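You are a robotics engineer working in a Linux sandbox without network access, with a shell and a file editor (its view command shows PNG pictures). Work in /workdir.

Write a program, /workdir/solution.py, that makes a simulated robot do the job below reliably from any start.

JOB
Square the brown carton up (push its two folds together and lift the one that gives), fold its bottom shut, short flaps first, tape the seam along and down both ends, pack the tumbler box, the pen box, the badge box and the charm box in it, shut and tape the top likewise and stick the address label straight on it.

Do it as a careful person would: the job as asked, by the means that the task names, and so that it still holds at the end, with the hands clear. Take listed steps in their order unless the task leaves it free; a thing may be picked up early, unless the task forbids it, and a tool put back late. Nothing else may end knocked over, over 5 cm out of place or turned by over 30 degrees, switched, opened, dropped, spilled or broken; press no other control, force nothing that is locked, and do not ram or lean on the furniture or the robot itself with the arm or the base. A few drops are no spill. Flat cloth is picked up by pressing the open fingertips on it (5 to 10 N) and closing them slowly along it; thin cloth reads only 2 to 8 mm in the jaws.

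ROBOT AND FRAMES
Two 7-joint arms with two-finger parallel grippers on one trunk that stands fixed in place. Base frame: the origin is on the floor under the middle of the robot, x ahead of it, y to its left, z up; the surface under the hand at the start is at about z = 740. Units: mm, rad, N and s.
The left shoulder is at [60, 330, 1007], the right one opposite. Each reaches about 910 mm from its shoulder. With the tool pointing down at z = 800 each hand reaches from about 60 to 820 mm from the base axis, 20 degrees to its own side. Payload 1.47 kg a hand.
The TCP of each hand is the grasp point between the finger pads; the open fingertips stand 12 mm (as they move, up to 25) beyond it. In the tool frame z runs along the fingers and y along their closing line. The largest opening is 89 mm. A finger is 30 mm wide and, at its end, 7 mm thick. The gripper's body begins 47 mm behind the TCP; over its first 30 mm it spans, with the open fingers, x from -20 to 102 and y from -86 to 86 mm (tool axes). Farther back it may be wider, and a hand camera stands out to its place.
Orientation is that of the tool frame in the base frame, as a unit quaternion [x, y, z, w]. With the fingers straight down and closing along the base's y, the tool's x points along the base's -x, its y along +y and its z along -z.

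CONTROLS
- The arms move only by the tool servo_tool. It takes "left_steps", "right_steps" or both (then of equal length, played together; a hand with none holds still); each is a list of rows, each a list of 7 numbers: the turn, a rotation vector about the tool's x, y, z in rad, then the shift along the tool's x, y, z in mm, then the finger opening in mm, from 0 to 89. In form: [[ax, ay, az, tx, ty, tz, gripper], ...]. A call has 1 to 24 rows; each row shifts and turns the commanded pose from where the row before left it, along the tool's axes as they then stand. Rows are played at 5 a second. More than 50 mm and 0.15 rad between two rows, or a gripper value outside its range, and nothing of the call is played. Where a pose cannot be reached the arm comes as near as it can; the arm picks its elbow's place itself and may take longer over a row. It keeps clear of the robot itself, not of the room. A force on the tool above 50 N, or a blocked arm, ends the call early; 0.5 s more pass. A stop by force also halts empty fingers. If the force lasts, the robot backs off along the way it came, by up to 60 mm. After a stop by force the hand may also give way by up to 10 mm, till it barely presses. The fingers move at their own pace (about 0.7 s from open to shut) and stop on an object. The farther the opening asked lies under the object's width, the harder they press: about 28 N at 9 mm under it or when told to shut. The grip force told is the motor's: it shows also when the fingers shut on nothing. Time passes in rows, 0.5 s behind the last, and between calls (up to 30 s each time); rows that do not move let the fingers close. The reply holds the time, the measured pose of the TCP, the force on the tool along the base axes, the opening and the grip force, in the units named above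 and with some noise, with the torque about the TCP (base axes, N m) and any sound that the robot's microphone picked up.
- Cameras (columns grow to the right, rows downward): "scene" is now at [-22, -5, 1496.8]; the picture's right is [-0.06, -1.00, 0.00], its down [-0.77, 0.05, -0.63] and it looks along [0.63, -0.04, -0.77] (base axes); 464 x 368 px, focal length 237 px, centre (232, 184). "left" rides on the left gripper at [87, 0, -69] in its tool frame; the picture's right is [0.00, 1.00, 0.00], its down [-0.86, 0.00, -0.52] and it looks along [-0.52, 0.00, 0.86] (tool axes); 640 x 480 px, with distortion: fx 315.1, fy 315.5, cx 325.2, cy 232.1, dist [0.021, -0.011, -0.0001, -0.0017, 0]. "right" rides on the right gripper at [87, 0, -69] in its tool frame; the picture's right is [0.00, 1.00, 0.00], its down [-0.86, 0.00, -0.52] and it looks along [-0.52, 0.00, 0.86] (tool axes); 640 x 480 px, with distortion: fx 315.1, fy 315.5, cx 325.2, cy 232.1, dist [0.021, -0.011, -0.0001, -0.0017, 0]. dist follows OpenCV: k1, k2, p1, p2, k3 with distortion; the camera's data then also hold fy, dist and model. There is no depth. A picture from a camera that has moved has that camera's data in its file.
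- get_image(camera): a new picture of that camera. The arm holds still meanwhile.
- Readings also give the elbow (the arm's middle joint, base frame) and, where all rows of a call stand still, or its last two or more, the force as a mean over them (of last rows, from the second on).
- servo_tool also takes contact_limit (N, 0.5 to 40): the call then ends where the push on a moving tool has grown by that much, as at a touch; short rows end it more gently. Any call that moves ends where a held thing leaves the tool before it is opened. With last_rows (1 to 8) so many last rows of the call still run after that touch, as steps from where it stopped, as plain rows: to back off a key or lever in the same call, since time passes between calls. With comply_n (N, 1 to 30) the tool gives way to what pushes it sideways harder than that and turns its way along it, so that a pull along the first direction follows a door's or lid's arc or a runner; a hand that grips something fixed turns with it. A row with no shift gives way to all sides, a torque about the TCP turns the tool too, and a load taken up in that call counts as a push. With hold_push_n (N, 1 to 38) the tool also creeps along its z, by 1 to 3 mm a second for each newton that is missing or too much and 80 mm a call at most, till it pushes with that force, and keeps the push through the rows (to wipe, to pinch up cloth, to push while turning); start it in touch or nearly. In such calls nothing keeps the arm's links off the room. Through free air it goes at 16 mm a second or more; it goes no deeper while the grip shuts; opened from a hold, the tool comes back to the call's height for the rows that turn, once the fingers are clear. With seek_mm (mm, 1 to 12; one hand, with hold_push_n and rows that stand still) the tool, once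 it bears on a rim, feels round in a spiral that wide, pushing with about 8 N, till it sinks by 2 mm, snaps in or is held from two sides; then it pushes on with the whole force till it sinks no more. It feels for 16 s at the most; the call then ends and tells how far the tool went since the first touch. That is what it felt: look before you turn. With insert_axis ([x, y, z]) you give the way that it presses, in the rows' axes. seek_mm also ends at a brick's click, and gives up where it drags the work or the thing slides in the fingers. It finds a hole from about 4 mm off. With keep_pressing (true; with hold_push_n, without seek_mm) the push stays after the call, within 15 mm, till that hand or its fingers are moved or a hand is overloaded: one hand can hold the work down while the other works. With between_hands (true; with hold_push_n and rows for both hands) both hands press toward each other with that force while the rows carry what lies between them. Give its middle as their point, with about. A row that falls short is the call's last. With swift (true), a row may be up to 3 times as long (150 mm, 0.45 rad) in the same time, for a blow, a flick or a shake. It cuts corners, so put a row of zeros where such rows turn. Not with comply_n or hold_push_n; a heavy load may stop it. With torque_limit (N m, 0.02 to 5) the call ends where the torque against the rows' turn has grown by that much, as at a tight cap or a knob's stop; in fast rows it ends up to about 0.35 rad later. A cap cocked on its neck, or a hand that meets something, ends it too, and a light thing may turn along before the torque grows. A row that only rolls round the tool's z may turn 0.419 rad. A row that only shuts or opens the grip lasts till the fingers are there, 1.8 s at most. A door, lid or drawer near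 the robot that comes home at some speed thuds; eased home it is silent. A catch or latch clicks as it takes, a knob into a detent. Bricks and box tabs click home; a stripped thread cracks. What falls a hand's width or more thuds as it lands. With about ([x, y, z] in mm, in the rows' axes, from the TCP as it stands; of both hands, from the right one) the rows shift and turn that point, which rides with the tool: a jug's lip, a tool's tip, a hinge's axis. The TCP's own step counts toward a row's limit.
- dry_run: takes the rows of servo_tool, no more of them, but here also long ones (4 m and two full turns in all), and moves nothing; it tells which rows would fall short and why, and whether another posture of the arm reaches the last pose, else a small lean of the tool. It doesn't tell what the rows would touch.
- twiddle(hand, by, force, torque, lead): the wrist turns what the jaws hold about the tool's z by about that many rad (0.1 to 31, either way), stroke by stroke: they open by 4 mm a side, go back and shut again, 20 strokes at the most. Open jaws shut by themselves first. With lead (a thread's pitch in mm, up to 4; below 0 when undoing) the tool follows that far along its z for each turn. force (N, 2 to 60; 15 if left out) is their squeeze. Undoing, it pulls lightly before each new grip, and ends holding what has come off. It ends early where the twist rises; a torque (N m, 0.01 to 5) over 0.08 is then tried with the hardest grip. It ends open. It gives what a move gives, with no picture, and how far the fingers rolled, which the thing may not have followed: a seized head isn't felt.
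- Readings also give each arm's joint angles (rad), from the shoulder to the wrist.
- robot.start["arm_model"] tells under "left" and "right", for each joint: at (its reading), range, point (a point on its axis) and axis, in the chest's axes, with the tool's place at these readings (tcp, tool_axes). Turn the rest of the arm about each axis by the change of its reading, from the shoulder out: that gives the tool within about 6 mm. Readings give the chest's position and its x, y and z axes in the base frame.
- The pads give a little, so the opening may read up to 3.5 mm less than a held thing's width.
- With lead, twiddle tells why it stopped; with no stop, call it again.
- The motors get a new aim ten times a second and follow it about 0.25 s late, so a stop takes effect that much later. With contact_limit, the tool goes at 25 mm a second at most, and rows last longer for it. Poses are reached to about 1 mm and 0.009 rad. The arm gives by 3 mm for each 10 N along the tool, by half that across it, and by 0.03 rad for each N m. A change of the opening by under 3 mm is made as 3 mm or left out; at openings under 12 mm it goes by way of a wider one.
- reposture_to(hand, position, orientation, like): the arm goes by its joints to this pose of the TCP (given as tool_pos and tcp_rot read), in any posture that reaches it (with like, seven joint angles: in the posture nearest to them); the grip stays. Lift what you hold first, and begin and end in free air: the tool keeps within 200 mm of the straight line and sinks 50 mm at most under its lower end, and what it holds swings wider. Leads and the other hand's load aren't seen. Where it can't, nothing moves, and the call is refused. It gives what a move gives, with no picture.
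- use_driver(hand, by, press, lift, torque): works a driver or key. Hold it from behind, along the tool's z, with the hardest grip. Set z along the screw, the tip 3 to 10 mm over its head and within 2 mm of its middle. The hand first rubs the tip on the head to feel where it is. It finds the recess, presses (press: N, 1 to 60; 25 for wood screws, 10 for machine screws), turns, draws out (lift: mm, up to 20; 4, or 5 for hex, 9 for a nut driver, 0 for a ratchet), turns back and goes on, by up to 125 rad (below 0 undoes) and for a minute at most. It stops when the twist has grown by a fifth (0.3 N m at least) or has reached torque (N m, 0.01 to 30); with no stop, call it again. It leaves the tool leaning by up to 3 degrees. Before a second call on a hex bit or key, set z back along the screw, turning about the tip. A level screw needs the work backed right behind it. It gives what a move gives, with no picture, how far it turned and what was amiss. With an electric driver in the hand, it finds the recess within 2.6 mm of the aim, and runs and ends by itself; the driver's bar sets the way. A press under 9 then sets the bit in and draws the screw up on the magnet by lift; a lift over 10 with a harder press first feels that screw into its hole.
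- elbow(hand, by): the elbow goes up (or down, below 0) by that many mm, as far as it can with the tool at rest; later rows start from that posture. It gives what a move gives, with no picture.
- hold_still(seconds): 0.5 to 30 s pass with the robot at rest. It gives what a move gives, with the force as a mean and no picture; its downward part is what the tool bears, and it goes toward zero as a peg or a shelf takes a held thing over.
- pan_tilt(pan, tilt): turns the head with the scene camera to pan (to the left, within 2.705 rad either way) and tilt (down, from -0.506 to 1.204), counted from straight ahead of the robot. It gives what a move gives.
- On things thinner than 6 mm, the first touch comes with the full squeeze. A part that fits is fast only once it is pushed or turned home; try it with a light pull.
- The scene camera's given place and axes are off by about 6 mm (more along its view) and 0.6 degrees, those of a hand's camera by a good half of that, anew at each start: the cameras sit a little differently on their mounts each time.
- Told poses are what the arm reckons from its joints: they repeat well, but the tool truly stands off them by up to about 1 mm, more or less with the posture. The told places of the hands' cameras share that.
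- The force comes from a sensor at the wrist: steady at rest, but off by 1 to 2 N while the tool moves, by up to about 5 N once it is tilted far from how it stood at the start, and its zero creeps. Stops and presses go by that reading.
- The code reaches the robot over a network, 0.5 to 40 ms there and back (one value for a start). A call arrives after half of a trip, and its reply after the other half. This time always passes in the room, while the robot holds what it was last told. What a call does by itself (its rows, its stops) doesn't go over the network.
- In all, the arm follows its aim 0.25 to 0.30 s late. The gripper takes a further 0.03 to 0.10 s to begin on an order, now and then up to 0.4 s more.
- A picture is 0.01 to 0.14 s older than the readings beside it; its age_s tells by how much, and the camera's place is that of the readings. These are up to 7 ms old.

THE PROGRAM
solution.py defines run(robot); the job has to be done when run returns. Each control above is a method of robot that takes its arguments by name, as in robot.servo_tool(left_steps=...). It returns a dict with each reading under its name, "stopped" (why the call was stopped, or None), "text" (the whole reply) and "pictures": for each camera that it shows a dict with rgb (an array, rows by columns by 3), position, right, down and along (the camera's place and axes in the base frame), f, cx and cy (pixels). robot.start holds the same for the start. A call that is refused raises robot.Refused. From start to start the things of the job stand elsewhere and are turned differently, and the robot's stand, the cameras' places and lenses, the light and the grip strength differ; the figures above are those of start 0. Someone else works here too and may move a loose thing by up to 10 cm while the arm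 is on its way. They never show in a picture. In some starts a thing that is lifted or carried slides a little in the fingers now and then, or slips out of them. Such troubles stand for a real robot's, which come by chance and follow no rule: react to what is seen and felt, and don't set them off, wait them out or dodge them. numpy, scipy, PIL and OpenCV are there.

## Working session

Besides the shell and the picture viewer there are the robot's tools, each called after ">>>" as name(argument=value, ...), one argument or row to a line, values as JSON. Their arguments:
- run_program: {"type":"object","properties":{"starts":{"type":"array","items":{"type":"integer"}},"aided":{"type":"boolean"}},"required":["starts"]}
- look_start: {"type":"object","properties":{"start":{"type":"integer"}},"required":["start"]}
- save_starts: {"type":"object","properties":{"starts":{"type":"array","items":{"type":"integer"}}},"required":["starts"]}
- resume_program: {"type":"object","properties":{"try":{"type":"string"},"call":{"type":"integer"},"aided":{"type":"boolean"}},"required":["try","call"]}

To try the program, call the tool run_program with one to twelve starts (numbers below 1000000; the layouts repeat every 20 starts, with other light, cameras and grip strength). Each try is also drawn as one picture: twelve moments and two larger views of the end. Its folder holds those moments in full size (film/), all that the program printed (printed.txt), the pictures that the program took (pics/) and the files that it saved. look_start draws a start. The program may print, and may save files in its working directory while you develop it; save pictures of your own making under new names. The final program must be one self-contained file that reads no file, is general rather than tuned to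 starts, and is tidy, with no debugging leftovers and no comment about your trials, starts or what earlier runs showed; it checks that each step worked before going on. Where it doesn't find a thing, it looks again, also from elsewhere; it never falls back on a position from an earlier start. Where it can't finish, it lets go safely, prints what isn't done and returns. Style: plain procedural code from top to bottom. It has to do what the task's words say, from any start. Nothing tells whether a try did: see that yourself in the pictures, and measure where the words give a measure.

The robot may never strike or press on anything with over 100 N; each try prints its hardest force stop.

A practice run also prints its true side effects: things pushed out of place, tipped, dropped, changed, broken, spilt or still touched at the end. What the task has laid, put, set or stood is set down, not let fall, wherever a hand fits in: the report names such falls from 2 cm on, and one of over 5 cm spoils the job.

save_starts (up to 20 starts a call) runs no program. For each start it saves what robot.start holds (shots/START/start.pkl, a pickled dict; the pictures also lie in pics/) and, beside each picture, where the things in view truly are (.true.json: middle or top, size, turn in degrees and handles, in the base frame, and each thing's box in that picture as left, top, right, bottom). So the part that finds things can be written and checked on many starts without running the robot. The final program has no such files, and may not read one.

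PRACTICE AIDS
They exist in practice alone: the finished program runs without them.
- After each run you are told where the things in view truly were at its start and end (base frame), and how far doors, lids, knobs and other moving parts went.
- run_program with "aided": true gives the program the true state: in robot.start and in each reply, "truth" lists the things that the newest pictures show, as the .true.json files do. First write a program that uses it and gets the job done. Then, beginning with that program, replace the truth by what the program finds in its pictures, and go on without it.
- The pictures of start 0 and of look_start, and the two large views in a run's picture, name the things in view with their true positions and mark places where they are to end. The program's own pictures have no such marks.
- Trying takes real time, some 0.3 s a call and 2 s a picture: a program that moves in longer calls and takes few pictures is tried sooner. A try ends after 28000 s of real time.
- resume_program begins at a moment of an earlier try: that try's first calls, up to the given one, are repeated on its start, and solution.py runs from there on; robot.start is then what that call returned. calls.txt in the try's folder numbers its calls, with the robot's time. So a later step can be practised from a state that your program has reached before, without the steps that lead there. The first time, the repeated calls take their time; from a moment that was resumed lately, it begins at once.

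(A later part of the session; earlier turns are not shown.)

View /workdir/tmp/a.png

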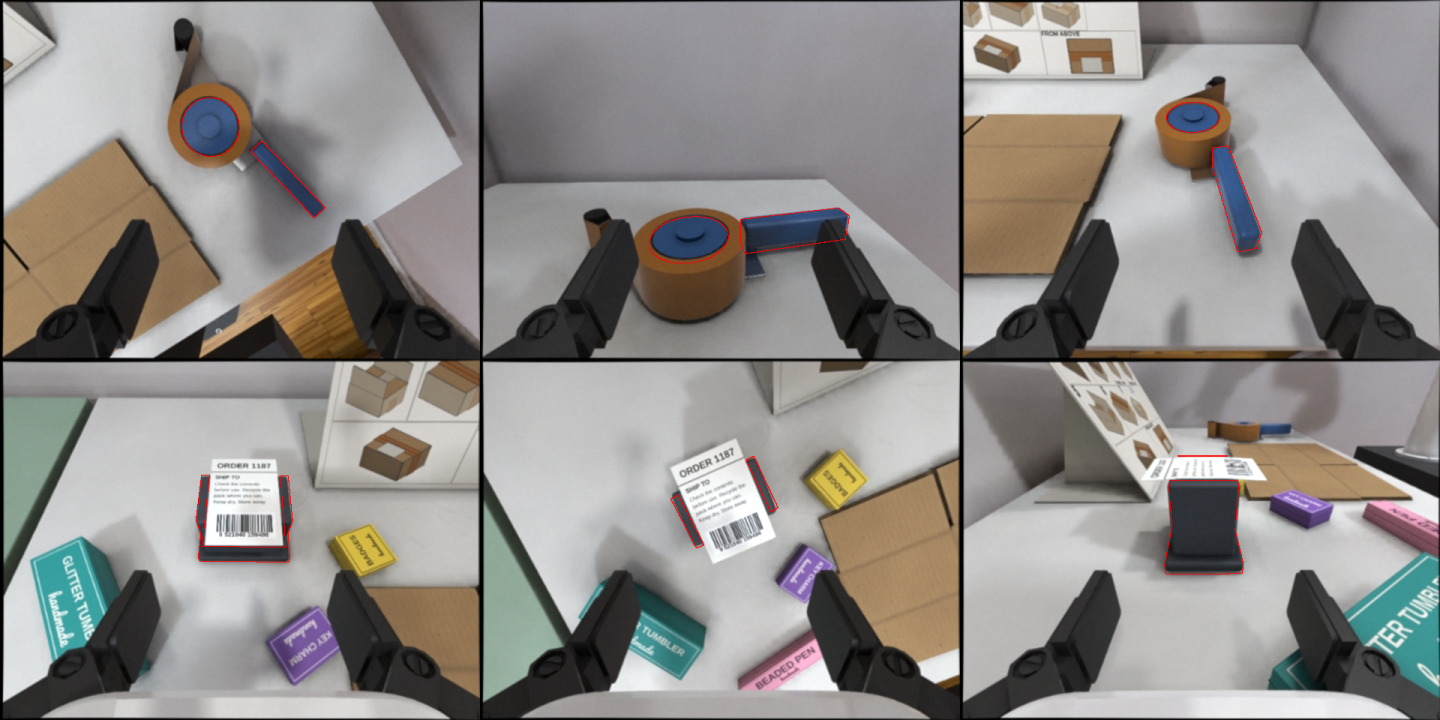

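```bash
cd /workdir; ls; ls src dev runs | head -120; cat src/mk.sh; cat src/p1_motion.py
```

```text
__pycache__
dev
pics
runs
shots
solution.py
src
start0
tmp
dev:
base0.py
chk.sh
cs.py
e1.py
e10.py
e11.py
e12.py
e13.py
e14.py
e15.py
e16.py
e17.py
e18.py
e19.py
e2.py
e20.py
e21.py
e22.py
e23.py
e24.py
e3.py
e4.py
e5.py
e6.py
e7.py
e8.py
e9.py
geo.py
k1.py
k2.py
k3.py
k4.py
k5.py
k6.py
k7.py
k8.py
k9.py
kin.py
kin2.py
lib.py
maps.py
mont.py
off.py
t.py
v1.py

runs:
002_start1
003_start0
004_start0
005_start0
006_start0
007_start0
008_start0
009_start0
010_start0
011_start0
012_start0
013_start0
014_start0
015_start0
016_start0
017_start0
018_start0
019_start0
020_start0
021_start0
022_start0
022_start20
022_start40
022_start60
023_start0
024_start0
025_start0
026_start0
027_start0
028_start0
029_start0
030_start0
031_start0
031_start12
031_start18
031_start2
031_start3
031_start6

src:
d0_debug.py
mk.sh
p1_motion.py
p2_vision.py
t1.py
undefined.py
#!/bin/bash
cd /workdir/src; cat "$@" > ../solution.py; python3 -m py_compile ../solution.py; python3 undefined.py ../solution.py; date
"""Makes up the order carton, packs it, tapes it and labels it.

Units are mm, N, s and degrees (joints in rad). A pose is (place of the TCP, tool axes, finger opening).
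A step that cannot be finished raises RuntimeError with the reason.
"""
import cv2
import numpy as np
from scipy.spatial.transform import Rotation

X, Y, Z = np.eye(3)
HANDS = ('left', 'right')
SIDE = {'left': 1, 'right': -1}
TABLE = 740
EASY_POSTURE = np.array([0.6, -0.3, -0.4, 2.0, -0.2, 1.3, 0.0])

state = {}      # the robot, its last readings and what each hand was last told
things = {}     # name -> upright block on the table: place 'at', heading 'turn' and 'size'


# ---------------------------------------------------------------- geometry

def sin(angle):
    return np.sin(np.radians(angle))


def cos(angle):
    return np.cos(np.radians(angle))


def unit(vector):
    return np.asarray(vector, float) / np.linalg.norm(vector)


def heading(angle):
    return np.array([cos(angle), sin(angle), 0.0])


def bearing(vector):
    return np.degrees(np.arctan2(vector[1], vector[0]))


def wrap(angle, period=360):
    return (angle + period / 2) % period - period / 2


def spin(axis, angle):
    return Rotation.from_rotvec(unit(axis) * np.radians(angle)).as_matrix()


def frame(along, camera_side):
    """Tool axes with the fingers along one direction and the camera toward another."""
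    z = unit(along)
    x = unit(camera_side - z * (camera_side @ z))
    return np.column_stack([x, np.cross(z, x), z])


def point(place, height):
    return np.array([place[0], place[1], height], float)


def block(place, turn, size):
    return {'at': point(place, TABLE), 'turn': turn, 'size': np.array(size, float)}


def finger_length(opening):
    """How far the fingertips stand beyond the TCP."""
    return np.interp(opening, [0, 30, 45, 60, 75, 89], [25, 24.3, 23, 21, 17.5, 12])


def tips_at(place, axes, opening):
    return place - finger_length(opening) * axes[:, 2], axes, opening


def tips_on(place, normal, axes, opening):
    """The pose in which the fingertips, their middle over a place, just touch a face with that normal."""
    stand_off = 15 * abs(normal @ axes[:, 0]) + (7 + opening / 2) * abs(normal @ axes[:, 1])
    return tips_at(place + stand_off * normal, axes, opening)


def shifted(pose, by):
    return (pose[0] + by, *pose[1:])


def opened(pose, opening):
    return pose[0], pose[1], opening


def between(start, goal, count):
    turn = Rotation.from_matrix(start[1].T @ goal[1]).as_rotvec()
    return [(start[0] + (goal[0] - start[0]) * k / count,
             start[1] @ Rotation.from_rotvec(turn * k / count).as_matrix(), goal[2]) for k in range(1, count + 1)]


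def apart(one, other):
    """Distance and angle between two poses."""
    return np.linalg.norm(one[0] - other[0]), np.degrees(Rotation.from_matrix(one[1].T @ other[1]).magnitude())


def rows_needed(start, goal, step, twist):
    distance, angle = apart(start, goal)
    return int(max(distance / step, angle / twist)) + 1


def filled_in(path):
    poses = [path[0]]
    for start, goal in zip(path, path[1:]):
        poses += between(start, goal, rows_needed(start, goal, 40, 8))
    return poses


# ---------------------------------------------------------------- room to move

def hand_points(opening, load=()):
    """Points on the skin of the hand and of what it carries, in tool axes."""
    tip, half = finger_length(opening), opening / 2
    parts = [((-15, 15), (half, half + 8), (tip - 22, tip)), ((-15, 15), (half, half + 16), (tip - 42, tip - 22)),
             ((-15, 15), (0, half + 42), (-47, -33)), ((-30, 30), (0, 52), (-150, -47)),
             ((30, 105), (0, 16), (-95, -62)), ((-58, -30), (0, 25), (-115, -80)), ((-40, 40), (0, 40), (-285, -150))]
    points = []
    for part in parts:
        ticks = [np.linspace(low, high, int((high - low) / 28) + 2) for low, high in part]
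        points.append(np.stack(np.meshgrid(*ticks), -1).reshape(-1, 3))
    points = np.vstack(points)
    return np.vstack([points, points * [1, -1, 1], np.reshape(load, (-1, 3))])


def gaps(points, blocks):
    """The distance of each point from the nearest block, below 0 inside."""
    nearest = np.full(points.shape[:-1], 999.0)
    for thing in blocks:
        along, offset = heading(thing['turn']), points - thing['at']
        outside = np.stack([abs(offset @ along) - thing['size'][0] / 2,
                            abs(offset @ np.cross(Z, along)) - thing['size'][1] / 2, offset[..., 2] - thing['size'][2]])
        nearest = np.minimum(nearest, np.linalg.norm(np.maximum(outside, 0), axis=0) + np.minimum(outside.max(0), 0))
    return nearest


def others(*names):
    return [thing for name, thing in things.items() if name not in names]


def clearance(poses, blocks, load=()):
    return min(gaps(place + hand_points(opening, load) @ axes.T, blocks).min() for place, axes, opening in poses)


# ---------------------------------------------------------------- the arms' joints

def arm_chain(hand, postures):
    """Tool place, tool axes, joint places and joint axes for each row of joint angles."""
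    model = state['model'][hand]
    axes, origin = np.tile(np.eye(3), (len(postures), 1, 1)), np.tile(state['chest'], (len(postures), 1))
    places, directions = [], []
    for axis, place, angle in zip(model['axis'], model['point'], (postures - model['at']).T[:, :, None, None]):
        places.append(axes @ place + origin)
        directions.append(axes @ axis)
        skew = np.cross(np.eye(3), unit(axis))
        axes = axes @ (np.eye(3) + np.sin(angle) * skew + (1 - np.cos(angle)) * (skew @ skew))
        origin = places[-1] - axes @ place
    return axes @ model['tcp'] + origin, axes @ model['tool_axes'].T, np.stack(places, 1), np.stack(directions, 1)


def solve_arm(hand, pose, postures, rounds):
    """Draws each posture to the pose by the least change; gives the postures, their misses and joint places."""
    limits = state['model'][hand]['range']
    for _ in range(rounds):
        place, axes, joints, directions = arm_chain(hand, postures)
        error = np.c_[(pose[0] - place) / 300, np.cross(axes, pose[1], axisa=1, axisb=0).sum(1) / 2]
        jacobian = np.concatenate([np.cross(directions, place[:, None] - joints) / 300, directions], 2)
        normal = jacobian.transpose(0, 2, 1) @ jacobian + 1e-3 * np.eye(6)
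        change = (jacobian @ np.linalg.solve(normal, error[..., None]))[..., 0]
        change *= np.minimum(1, 0.4 / (1e-9 + abs(change).max(1)))[:, None]
        postures = np.clip(postures + change, *limits.T)
    place, axes, joints, _ = arm_chain(hand, postures)
    return postures, np.linalg.norm(pose[0] - place, axis=1) + 100 * np.linalg.norm(axes - pose[1], axis=(1, 2)), joints


def ease(hand, postures, path):
    """How well the arm follows a path from each posture: about its least margin to a joint limit, in rad."""
    low, high = state['model'][hand]['range'].T
    score = np.full(len(postures), 0.5)
    for pose in filled_in(path):
        after, miss, joints = solve_arm(hand, pose, postures, 3)
        forearm = np.linspace(joints[:, 3], joints[:, 5], 5)
        score = np.min([score, np.minimum(after - low, high - after).min(1) - np.maximum(0, miss - 2) / 10,
                        0.9 - abs(after - postures).max(1), (joints[:, 3, 2] - 880) / 300,
                        (gaps(forearm, others()).min(0) - 50) / 100], axis=0)
        postures = after
    return score


def postures_for(hand, path, count=120):
    """Postures at the start of a path, each with its ease."""
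    seeds = np.random.default_rng(0).uniform(-1, 1, (count, 7)) * [1.2, 0.8, 1.2, 0.6, 2.8, 1.5, 2.8]
    postures, miss, _ = solve_arm(hand, path[0], EASY_POSTURE + seeds, 30)
    postures = postures[miss < 2]
    return postures, ease(hand, postures, path) if len(postures) else np.zeros(0)


def reachable(hand, path):
    if any(stretch(hand, pose) > 730 for pose in path):
        return False
    return max(postures_for(hand, path, 40)[1], default=0) > 0.15


def shoulder(hand):
    return state['chest'] + state['model'][hand]['point'][0]


def stretch(hand, pose):
    """The distance of the wrist from the shoulder."""
    return np.linalg.norm(pose[0] - 247 * pose[1][:, 2] - shoulder(hand))


# ---------------------------------------------------------------- readings and moves

def note(reply):
    state['readings'].update(reply)
    return reply


def reading(hand, name):
    return np.array(state['readings'][hand + '_' + name], float)


def measured(hand):
    return reading(hand, 'tool_pos'), Rotation.from_quat(reading(hand, 'tcp_rot')).as_matrix(), state['aim'][hand][2]


def aim(hand):
    return state['aim'][hand]


def force(hand):
    return reading(hand, 'contact_force')


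def wait(seconds):
    note(state['robot'].hold_still(seconds=seconds))


def begin(robot):
    state.update(robot=robot, readings=dict(robot.start), chest=np.array(robot.start['chest position'], float),
                 aim={hand: (None, None, 89) for hand in HANDS}, load={hand: () for hand in HANDS}, sounds=[])
    state['model'] = {hand: {key: np.array(value, float) for key, value in robot.start['arm_model'][hand].items()}
                      for hand in HANDS}
    state['aim'] = {hand: measured(hand) for hand in HANDS}


def move(paths, step=40, twist=7.5, **limits):
    """Takes one hand or both through their lists of poses. Gives why it was stopped, or None."""
    poses = {hand: [aim(hand)] for hand in paths}
    for goals in zip(*paths.values()):
        count = max(rows_needed(poses[hand][-1], goal, step, twist) for hand, goal in zip(paths, goals))
        for hand, goal in zip(paths, goals):
            poses[hand] += between(poses[hand][-1], goal, count)
    for first in range(0, min(map(len, poses.values())) - 1, 24):
        rows = {}
        for hand in paths:
            part = poses[hand][first:first + 25]
            rows[hand + '_steps'] = [np.r_[Rotation.from_matrix(a[1].T @ b[1]).as_rotvec(), a[1].T @ (b[0] - a[0]),
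                                           b[2]].tolist() for a, b in zip(part, part[1:])]
            state['aim'][hand] = part[-1]
        reply = note(state['robot'].servo_tool(**rows, **limits))
        state['sounds'].append(reply['text'].partition('heard')[2])
        if reply['stopped']:
            state['aim'] = {hand: measured(hand) for hand in HANDS}
            return reply['stopped']
        for hand in paths:
            distance, angle = apart(aim(hand), measured(hand))
            if max(distance, 2 * angle) > 10 + 3 * np.linalg.norm(force(hand)):
                state['aim'][hand] = measured(hand)
                return 'the %s arm fell short' % hand
    return None


def go(hand, *path, **options):
    return move({hand: path}, **options)


def set_jaws(hand, opening):
    if go(hand, opened(aim(hand), opening)):
        go(hand, opened(aim(hand), opening))


def raised(hand, pose, height):
    """The pose lifted to a height, and drawn toward the shoulder as far as the arm's length demands."""
    pose = shifted(pose, max(0, height - pose[0][2]) * Z)
    for _ in range(40):
        if stretch(hand, pose) > 670:
            pose = shifted(pose, 10 * unit(point(shoulder(hand) - pose[0] + 247 * pose[1][:, 2], 0)))
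    return pose


def way_over(hand, start, goal):
    """The lowest way from one pose to another that keeps the hand and its load off everything."""
    load = state['load'][hand]
    room = min(25, clearance([start, goal], others(), load) - 2)
    way = [start, goal]
    for height in range(880, 1240, 50):
        if clearance(filled_in(way), others(), load) >= room:
            break
        way = [start, raised(hand, start, height), opened(raised(hand, goal, height), goal[2]), goal]
    return way


def swing_room(hand, posture):
    """The hand's least clearance while the joints turn evenly to a posture."""
    places, axes, _, _ = arm_chain(hand, np.linspace(reading(hand, 'joint angles'), posture, 16))
    return clearance([(place, axis, 89) for place, axis in zip(places, axes)], others(), state['load'][hand])


def change_posture(hand, path):
    """High above the table, swings the arm into a posture from which it can follow the path."""
    height = TABLE + max(170, things['carton']['size'][2] if 'carton' in things else 0) + 100
    height = max(height, TABLE + 100 + np.linalg.norm(np.reshape(state['load'][hand], (-1, 3)), axis=1).max(initial=0))
    if aim(hand)[0][2] < height - 30:
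        go(hand, raised(hand, aim(hand), height))
    here = reading(hand, 'joint angles')
    home = (np.array([380, 400 * SIDE[hand], height]), *path[0][1:])
    entries = [raised(hand, path[0], height), raised(hand, home, height)]
    for entry in entries[::-1] if len(state['load'][hand]) else entries:
        way = way_over(hand, entry, path[0])
        postures, scores = postures_for(hand, way + path[1:])
        costs = 0.03 * abs(postures - here).sum(1) + 0.05 * abs(postures - EASY_POSTURE)[:, :4].sum(1) - scores
        for index in [i for i in np.argsort(costs) if scores[i] > 0.05][:25]:
            if swing_room(hand, postures[index]) < 35:
                continue
            try:
                reply = note(state['robot'].reposture_to(hand=hand, position=entry[0].tolist(), like=postures[index].tolist(),
                                                         orientation=Rotation.from_matrix(entry[1]).as_quat().tolist()))
            except state['robot'].Refused:
                continue
            state['aim'][hand] = measured(hand)
            return reply['stopped'] or go(hand, *way)
    raise RuntimeError('the %s arm finds no posture for its next move' % hand)


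def travel(hand, *path):
    """Brings the hand through free air to the first pose of a path, in a posture that can follow the rest.

    Gives why it was stopped, or None.
    """
    path, stopped = list(path), 'short'
    way = way_over(hand, aim(hand), path[0])
    here = reading(hand, 'joint angles')[None]
    if ease(hand, here, way + path[1:])[0] > 0.12:
        stopped = go(hand, *way[1:])
        if not stopped and ease(hand, reading(hand, 'joint angles')[None], path)[0] < 0.08:
            stopped = 'short'
    if stopped and 'short' in stopped:
        stopped = change_posture(hand, path)
    return stopped


def park(hand):
    """Takes the hand to its own side, out of the other's way and out of the head camera's view."""
    place = np.array([330, 520 * SIDE[hand] - 60, 1020.0])
    travel(hand, (place, frame(-Z + 0.4 * X, heading(-60 * SIDE[hand])), aim(hand)[2]))
```

```bash
cd /workdir; cat src/p2_vision.py; cat src/d0_debug.py; cat src/t1.py; cat dev/off.py; cat dev/v1.py
```

```text
# ---------------------------------------------------------------- pictures

# Hue, hue tolerance and least and most saturation, after white balance.
COLOURS = {'carton': (32, 9, 0.27, 0.57), 'tape': (30, 9, 0.6, 0.9), 'gun': (217, 14, 0.3, 1),
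           'tumbler box': (179, 14, 0.3, 1), 'pen box': (334, 20, 0.16, 0.7), 'badge box': (50, 8, 0.42, 1),
           'charm box': (267, 18, 0.2, 1)}
CAMERA_AT = np.array([87, 0, -69])


def white_of(shot):
    """The colour of the table and the arms, the brightest large things in a picture."""
    pixels = shot['rgb'].reshape(-1, 3).astype(float)
    weakest = pixels.min(1)
    low, high = np.percentile(weakest, [75, 95])
    return np.median(pixels[(weakest >= low) & (weakest <= high)], 0)


def picture(camera):
    shot = state['robot'].get_image(camera=camera)['pictures'][camera]
    lens = np.array([[shot['f'], 0, shot['cx']], [0, shot.get('fy', shot['f']), shot['cy']], [0, 0, 1]])
    rgb = cv2.undistort(shot['rgb'], lens, np.array(shot.get('dist', np.zeros(5)), float))
    rgb = cv2.GaussianBlur((rgb / state['white'][camera]).astype(np.float32), (0, 0), 0.7)
    hue, saturation, value = cv2.split(cv2.cvtColor(rgb, cv2.COLOR_RGB2HSV))
    return {'place': np.array(shot['position'], float), 'hue': hue, 'saturation': saturation, 'value': value,
            'matrix': lens @ np.array([shot['right'], shot['down'], shot['along']], float)}


def project(view, points):
    image = (np.asarray(points, float) - view['place']) @ view['matrix'].T
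    return image[..., :2] / np.maximum(image[..., 2:], 20)


def back_project(view, pixel, height):
    ray = np.linalg.solve(view['matrix'], [*pixel, 1])
    return view['place'] + ray * (height - view['place'][2]) / ray[2]


def sample(view, image, points):
    """The values of an image where these points show in it; 0 outside."""
    pixels = project(view, points).astype(np.float32).reshape(-1, np.shape(points)[-2], 2)
    return cv2.remap(image.astype(np.float32), pixels, None, cv2.INTER_LINEAR).reshape(np.shape(points)[:-1])


def coloured(view, name):
    hue, tolerance, least, most = COLOURS[name]
    return ((abs(wrap(view['hue'] - hue)) < tolerance) & (view['saturation'] > least) & (view['saturation'] < most)
            & (view['value'] > 0.14))


def plain(view):
    return (view['saturation'] < 0.13) & (view['value'] > 0.42)


def evidence_of(view, name):
    """1 where a pixel has the thing's colour, -1 where it shows the background, 0 where it tells nothing."""
    lettering = np.ones((view['value'].shape[1] // 100 | 1,) * 2, np.uint8)
    if name == 'label block':
        dark = (view['value'] < 0.42) & (view['saturation'] < 0.35)
        member = cv2.morphologyEx(dark.astype(np.uint8), cv2.MORPH_OPEN, lettering) > 0
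        background = view['value'] > 0.42
    else:
        member = cv2.morphologyEx(coloured(view, name).astype(np.uint8), cv2.MORPH_CLOSE, lettering) > 0
        background = plain(view) | coloured(view, 'carton')
    return member.astype(np.float32) - (background & ~member)


def cuboid(size, middle=(0, 0), foot=0):
    return np.array([[middle[0] + i * size[0] / 2, middle[1] + j * size[1] / 2, foot + k * size[2]]
                     for i in (-1, 1) for j in (-1, 1) for k in (0, 1)])


def silhouette(view, shape, at, turn):
    """A shape is a list of convex parts, each (corners, shade); shade 0 hides what was drawn before."""
    canvas = np.zeros(view['value'].shape, np.uint8)
    axes = np.array([heading(turn), heading(turn + 90), Z])
    for corners, shade in shape:
        pixels = np.clip(project(view, at + corners @ axes), -3000, 3000)
        cv2.fillConvexPoly(canvas, cv2.convexHull((16 * pixels).round().astype(np.int32)), shade, shift=4)
    return canvas


def fit(view, evidence, shape, at, turn, first=16, last=0.5):
    """Slides and turns a shape till it covers the most evidence; gives that sum, the place and the heading."""
    lever = np.linalg.norm(np.vstack([corners for corners, _ in shape])[:, :2], axis=1).max()
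    moves = [(i, j, k) for i in (0, -1, 1) for j in (0, -1, 1) for k in (0, -1, 1)]
    step = first
    while True:
        tries = [(at + step * (i * heading(turn) + j * heading(turn + 90)), turn + np.degrees(k * step / lever))
                 for i, j, k in moves]
        masks = [silhouette(view, shape, *placing) for placing in tries]
        sums = [cv2.mean(evidence, mask)[0] * cv2.countNonZero(mask) for mask in masks]
        best = int(np.argmax(sums))
        at, turn = tries[best]
        if best == 0 and step <= last:
            return sums[0], at, turn
        step /= 1 if best else 2


def match(view, name, shapes, at, turns):
    """The best fit among shapes and headings near a place. Its 'seen' is the share of it that shows as it should."""
    evidence = evidence_of(view, name)
    soft = cv2.GaussianBlur(evidence, (0, 0), evidence.shape[1] / 450)
    rough = [(*fit(view, soft, shape, at, turn, last=4), index) for index, shape in enumerate(shapes) for turn in turns]
    _, at, turn, index = max(rough, key=lambda result: result[0])
    total, at, turn = fit(view, soft, shapes[index], at, turn, first=4)
    inside = evidence[silhouette(view, shapes[index], at, turn) > 0]
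    pixels = project(view, at + shapes[index][0][0] @ [heading(turn), heading(turn + 90), Z])
    whole = ((pixels > -8) & (pixels < np.array(evidence.shape[::-1]) + 8)).all()
    return {'at': at, 'turn': turn, 'shape': index, 'sum': total, 'whole': whole, 'seen': inside.mean() if inside.size else 0}


def blobs(view, name, height):
    """Where patches of a thing's colour lie on the work table, the largest first."""
    _, _, stats, middles = cv2.connectedComponentsWithStats((evidence_of(view, name) > 0).astype(np.uint8))
    order = [i for i in 1 + np.argsort(-stats[1:, cv2.CC_STAT_AREA]) if stats[i, cv2.CC_STAT_AREA] >= 8]
    places = [point(back_project(view, middles[i], height), TABLE) for i in order]
    near, left = state['table']
    return [place for place in places if near - 10 < place[0] < near + 560 and left - 1250 < place[1] < left]


def find_table(view):
    """The x of the work table's near edge and the y of its left edge."""
    xs, ys = np.arange(120, 800, 4.0), np.arange(-300, 700, 4.0)
    grid = np.stack([*np.meshgrid(xs, ys, indexing='ij'), np.full((len(xs), len(ys)), TABLE)], -1)
    top = cv2.morphologyEx((sample(view, plain(view), grid) > 0.5).astype(np.uint8), cv2.MORPH_OPEN, np.ones((3, 3)))
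    _, labels, stats, _ = cv2.connectedComponentsWithStats(top)
    top = labels == 1 + np.argmax(stats[1:, cv2.CC_STAT_AREA])
    near = np.percentile([xs[column.argmax()] for column in top[:, (ys > -150) & (ys < 280)].T if column.any()], 30)
    left = np.median([ys[::-1][row.argmax()] for row in top[(xs > near + 20) & (xs < near + 300), ::-1] if row.any()])
    return near, left


# ---------------------------------------------------------------- development only
import json, time
np.set_printoptions(precision=1, suppress=True, linewidth=200)
LOG = open('log.txt', 'w')
def log(*a):
    print('%.0f' % state['readings'].get('clock', 0), *a, file=LOG, flush=True)
def save(camera, name):
    c = state['robot'].get_image(camera=camera)['pictures'][camera]
    cv2.imwrite(name + '.png', c['rgb'][..., ::-1])
    json.dump({k: (v.tolist() if hasattr(v, 'tolist') else v) for k, v in c.items() if k != 'rgb'}, open(name + '.json', 'w'))
_move, _change_posture = move, change_posture
def move(paths, *a, **k):
    import sys
    r = _move(paths, *a, **k); f = sys._getframe(1)
    while f.f_code.co_name in ('go', 'move', '<lambda>'): f = f.f_back
    log(f.f_code.co_name, *['%s %s F%s w%.0f' % (h[0], measured(h)[0].round().astype(int), force(h), reading(h, 'width')) for h in paths], state['sounds'][-1].strip()[:40], (r or '')[:70])
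    if r and 'short' in r: log('   joints', [reading(h, 'joint angles').round(2).tolist() for h in paths], [p[-1][0] for p in paths.values()])
    return r
def change_posture(hand, path):
    log('change posture', hand, reading(hand, 'joint angles'))
    r = _change_posture(hand, path); log('   now', reading(hand, 'joint angles')); return r
LAY = {0:(440,-245,650,75),1:(564,-275,731,95),2:(392,-230,569,124),3:(605,-352,705,17),5:(415,-151,571,189),6:(585,-130,732,224),9:(506,-330,643,30),12:(414,-348,667,34),13:(386,-298,670,49),18:(633,-187,856,118)}
def viewpoint(target, distance, side, tilt):
    axes = frame(heading(side) * sin(tilt + 24) - Z * cos(tilt + 24), heading(side))
    return target - distance * (heading(side) * sin(tilt) - Z * cos(tilt)) - axes @ [87, 0, -69], axes, 89
def look(hand, target, distance, tilt, name, side=None):
    side = bearing(target - shoulder(hand)) if side is None else side
    while stretch(hand, viewpoint(target, distance, side, tilt)) > 680: tilt += 5
    travel(hand, viewpoint(target, distance, side, tilt)); save(hand, name)
def run(robot):
    begin(robot)
    c = robot.start['pictures']['scene']; key = round(float(robot.start['left_tool_pos'][0]))
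    cx, cy, lx, ly = LAY[KEYS[key]]
    things['label'] = block((lx, ly), 0, (120, 120, 92))
    for h in HANDS: park(h)
    save('scene', 's0')
    a = cv2.cvtColor(robot.get_image(camera='scene')['pictures']['scene']['rgb'], cv2.COLOR_RGB2HSV)
    v, u = np.nonzero((abs(a[..., 0].astype(int) - 110) < 10) & (a[..., 1] > 90) & (np.arange(464) > 280)[None] & (np.arange(368) > 140)[:, None])
    d = np.array(c['along']) + (u.mean() - c['cx']) / c['f'] * np.array(c['right']) + (v.mean() - c['cy']) / c['f'] * np.array(c['down'])
    gun = c['position'] + d * (770 - c['position'][2]) / d[2]
    look('right', gun + 40 * X, 330, 0, 'gun')
    look('right', point((cx, cy), 750), 450, 0, 'flat'); park('right')
    look('left', point((lx, ly), 820), 260, 35, 'label', 0)
    look('left', point((lx, ly), 820), 260, 0, 'label2')
    look('left', point((lx - 100, ly + 30), 760), 450, 0, 'boxes')
    if KEYS[key] == 0:
        look('left', point((lx, ly), 790), 260, 65, 'label3', -90); park('left')
        look('right', point((474, -591), 770), 260, 55, 'gun2', 90); look('right', point((474, -591), 770), 330, 50, 'gun3', 0)
        park('right'); p = aim('right')
        rows = [[0, 0, 0, 45, 0, 25, 89]] * 14
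        print(robot.servo_tool(right_steps=rows)['text'][:900])
        r = robot.servo_tool(right_steps=[[0, 0, 0, -20, 0, 0, 89]]); print(r['right_tool_pos'])
KEYS={379: 0, 476: 1, 438: 2, 462: 3, 381: 5, 409: 6, 454: 9, 376: 12, 383: 13, 412: 18}
import json, glob, sys, time
exec(open('/workdir/src/p1_motion.py').read()); exec(open('/workdir/src/p2_vision.py').read())
np.set_printoptions(precision=1, suppress=True, linewidth=200)
def shot(p):
    c = json.load(open(p[:-4] + '.json')); c['rgb'] = cv2.imread(p)[..., ::-1].copy(); return c
class Fake:
    def get_image(self, camera): return {'pictures': {camera: self.s}}
state['robot'] = Fake()
def whites(s): state['white'] = {c: white_of(shot(f'/workdir/shots/{s}/pics/000_{c}.png')) for c in ('scene', 'left', 'right')}
def view_of(p, cam):
    state['robot'].s = shot(p); return picture(cam)
def truth(s):
    return {t['name']: t for f in glob.glob('/workdir/shots/%d/pics/*.true.json' % s) for t in json.load(open(f))['things']}
def overlay(v, shape, at, turn, im=None):
    if im is None: im = np.clip(cv2.cvtColor(cv2.merge([v['hue'], v['saturation'], v['value']]), cv2.COLOR_HSV2BGR) * 200, 0, 255).astype(np.uint8)
    m = silhouette(v, shape, at, turn); im[cv2.morphologyEx(m, cv2.MORPH_GRADIENT, np.ones((2, 2))) > 0] = (0, 0, 255); return im
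exec(open('off.py').read())
from scipy.optimize import minimize
GUNS = {0: (474, -591, 10), 2: (536, -523, -5), 6: (605, -498, -12), 12: (568, -650, 3), 18: (675, -512, 31)}
def disc(r, c, z): return np.array([[c[0] + r * cos(a), c[1] + r * sin(a), z] for a in range(0, 360, 15)])
def gun(p): return [(cuboid((p[0], p[1], p[2]), p[3:5], p[5]), 1), (disc(p[6], p[7:9], p[9]), 1)]
def label(p): return [(cuboid((p[0], p[1], 89)), 1), (cuboid((p[2], p[3], p[4])), 1), (cuboid((p[5], p[6], 0), foot=90), 0)]
G = []; L = []
for s in GUNS:
    whites(s); T = truth(s)
    for n in ('gun', 'flat') + (('gun2', 'gun3') if s == 0 else ()):
        v = view_of(f'../runs/031_start{s}/{n}.png', 'right'); G.append((v, cv2.GaussianBlur(evidence_of(v, 'gun'), (0, 0), 1.5), point(GUNS[s], 740), GUNS[s][2]))
    for n in ('label', 'label2', 'boxes') + (('label3',) if s == 0 else ()):
        v = view_of(f'../runs/031_start{s}/{n}.png', 'left'); t = T['address label']; L.append((v, cv2.GaussianBlur(evidence_of(v, 'label block'), (0, 0), 1.5), point(t['centre'], 740), t['yaw'] + 90))
for D, mk, p in ((G, gun, [125, 22, 36, -91, -17, 13, 37, 37.5, 9.5, 58]), (L, label, [58, 100, 80, 120, 10, 114, 76])):
    p = np.array(p, float)
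    for it in range(2):
        P = [fit(v, e, mk(p), at, t, first=4)[1:] for v, e, at, t in D]
        def sc(p): return sum((e * silhouette(v, mk(p), *pl)).sum() for (v, e, _, _), pl in zip(D, P))
        for step in (2, 2, 1, 1):
            for i in range(len(p)):
                c = [p + d * step * np.eye(len(p))[i] for d in (0, -1, 1)]; p = max(c, key=sc)
    print(p); print(np.array([[*(np.array([heading(t), heading(t + 90)]) @ (pl[0] - at)), pl[1] - t] for (v, e, at, t), pl in zip(D, P)]).T)
    ims = [overlay(D[i][0], mk(p), *P[i]) for i in ((0, 2, 3) if D is G else (0, 1, 3))]
    cv2.imwrite('../tmp/%s.png' % ('a' if D is G else 'b'), np.hstack(ims))
a = np.vstack([cv2.imread('../tmp/a.png'), cv2.imread('../tmp/b.png')]); cv2.imwrite('../tmp/a.png', cv2.resize(a, None, fx=0.75, fy=0.75, interpolation=cv2.INTER_AREA))
for s in range(20):
    whites(s); print(s, np.array(find_table(view_of(f'../shots/{s}/pics/000_scene.png', 'scene'))), end='; ')
```

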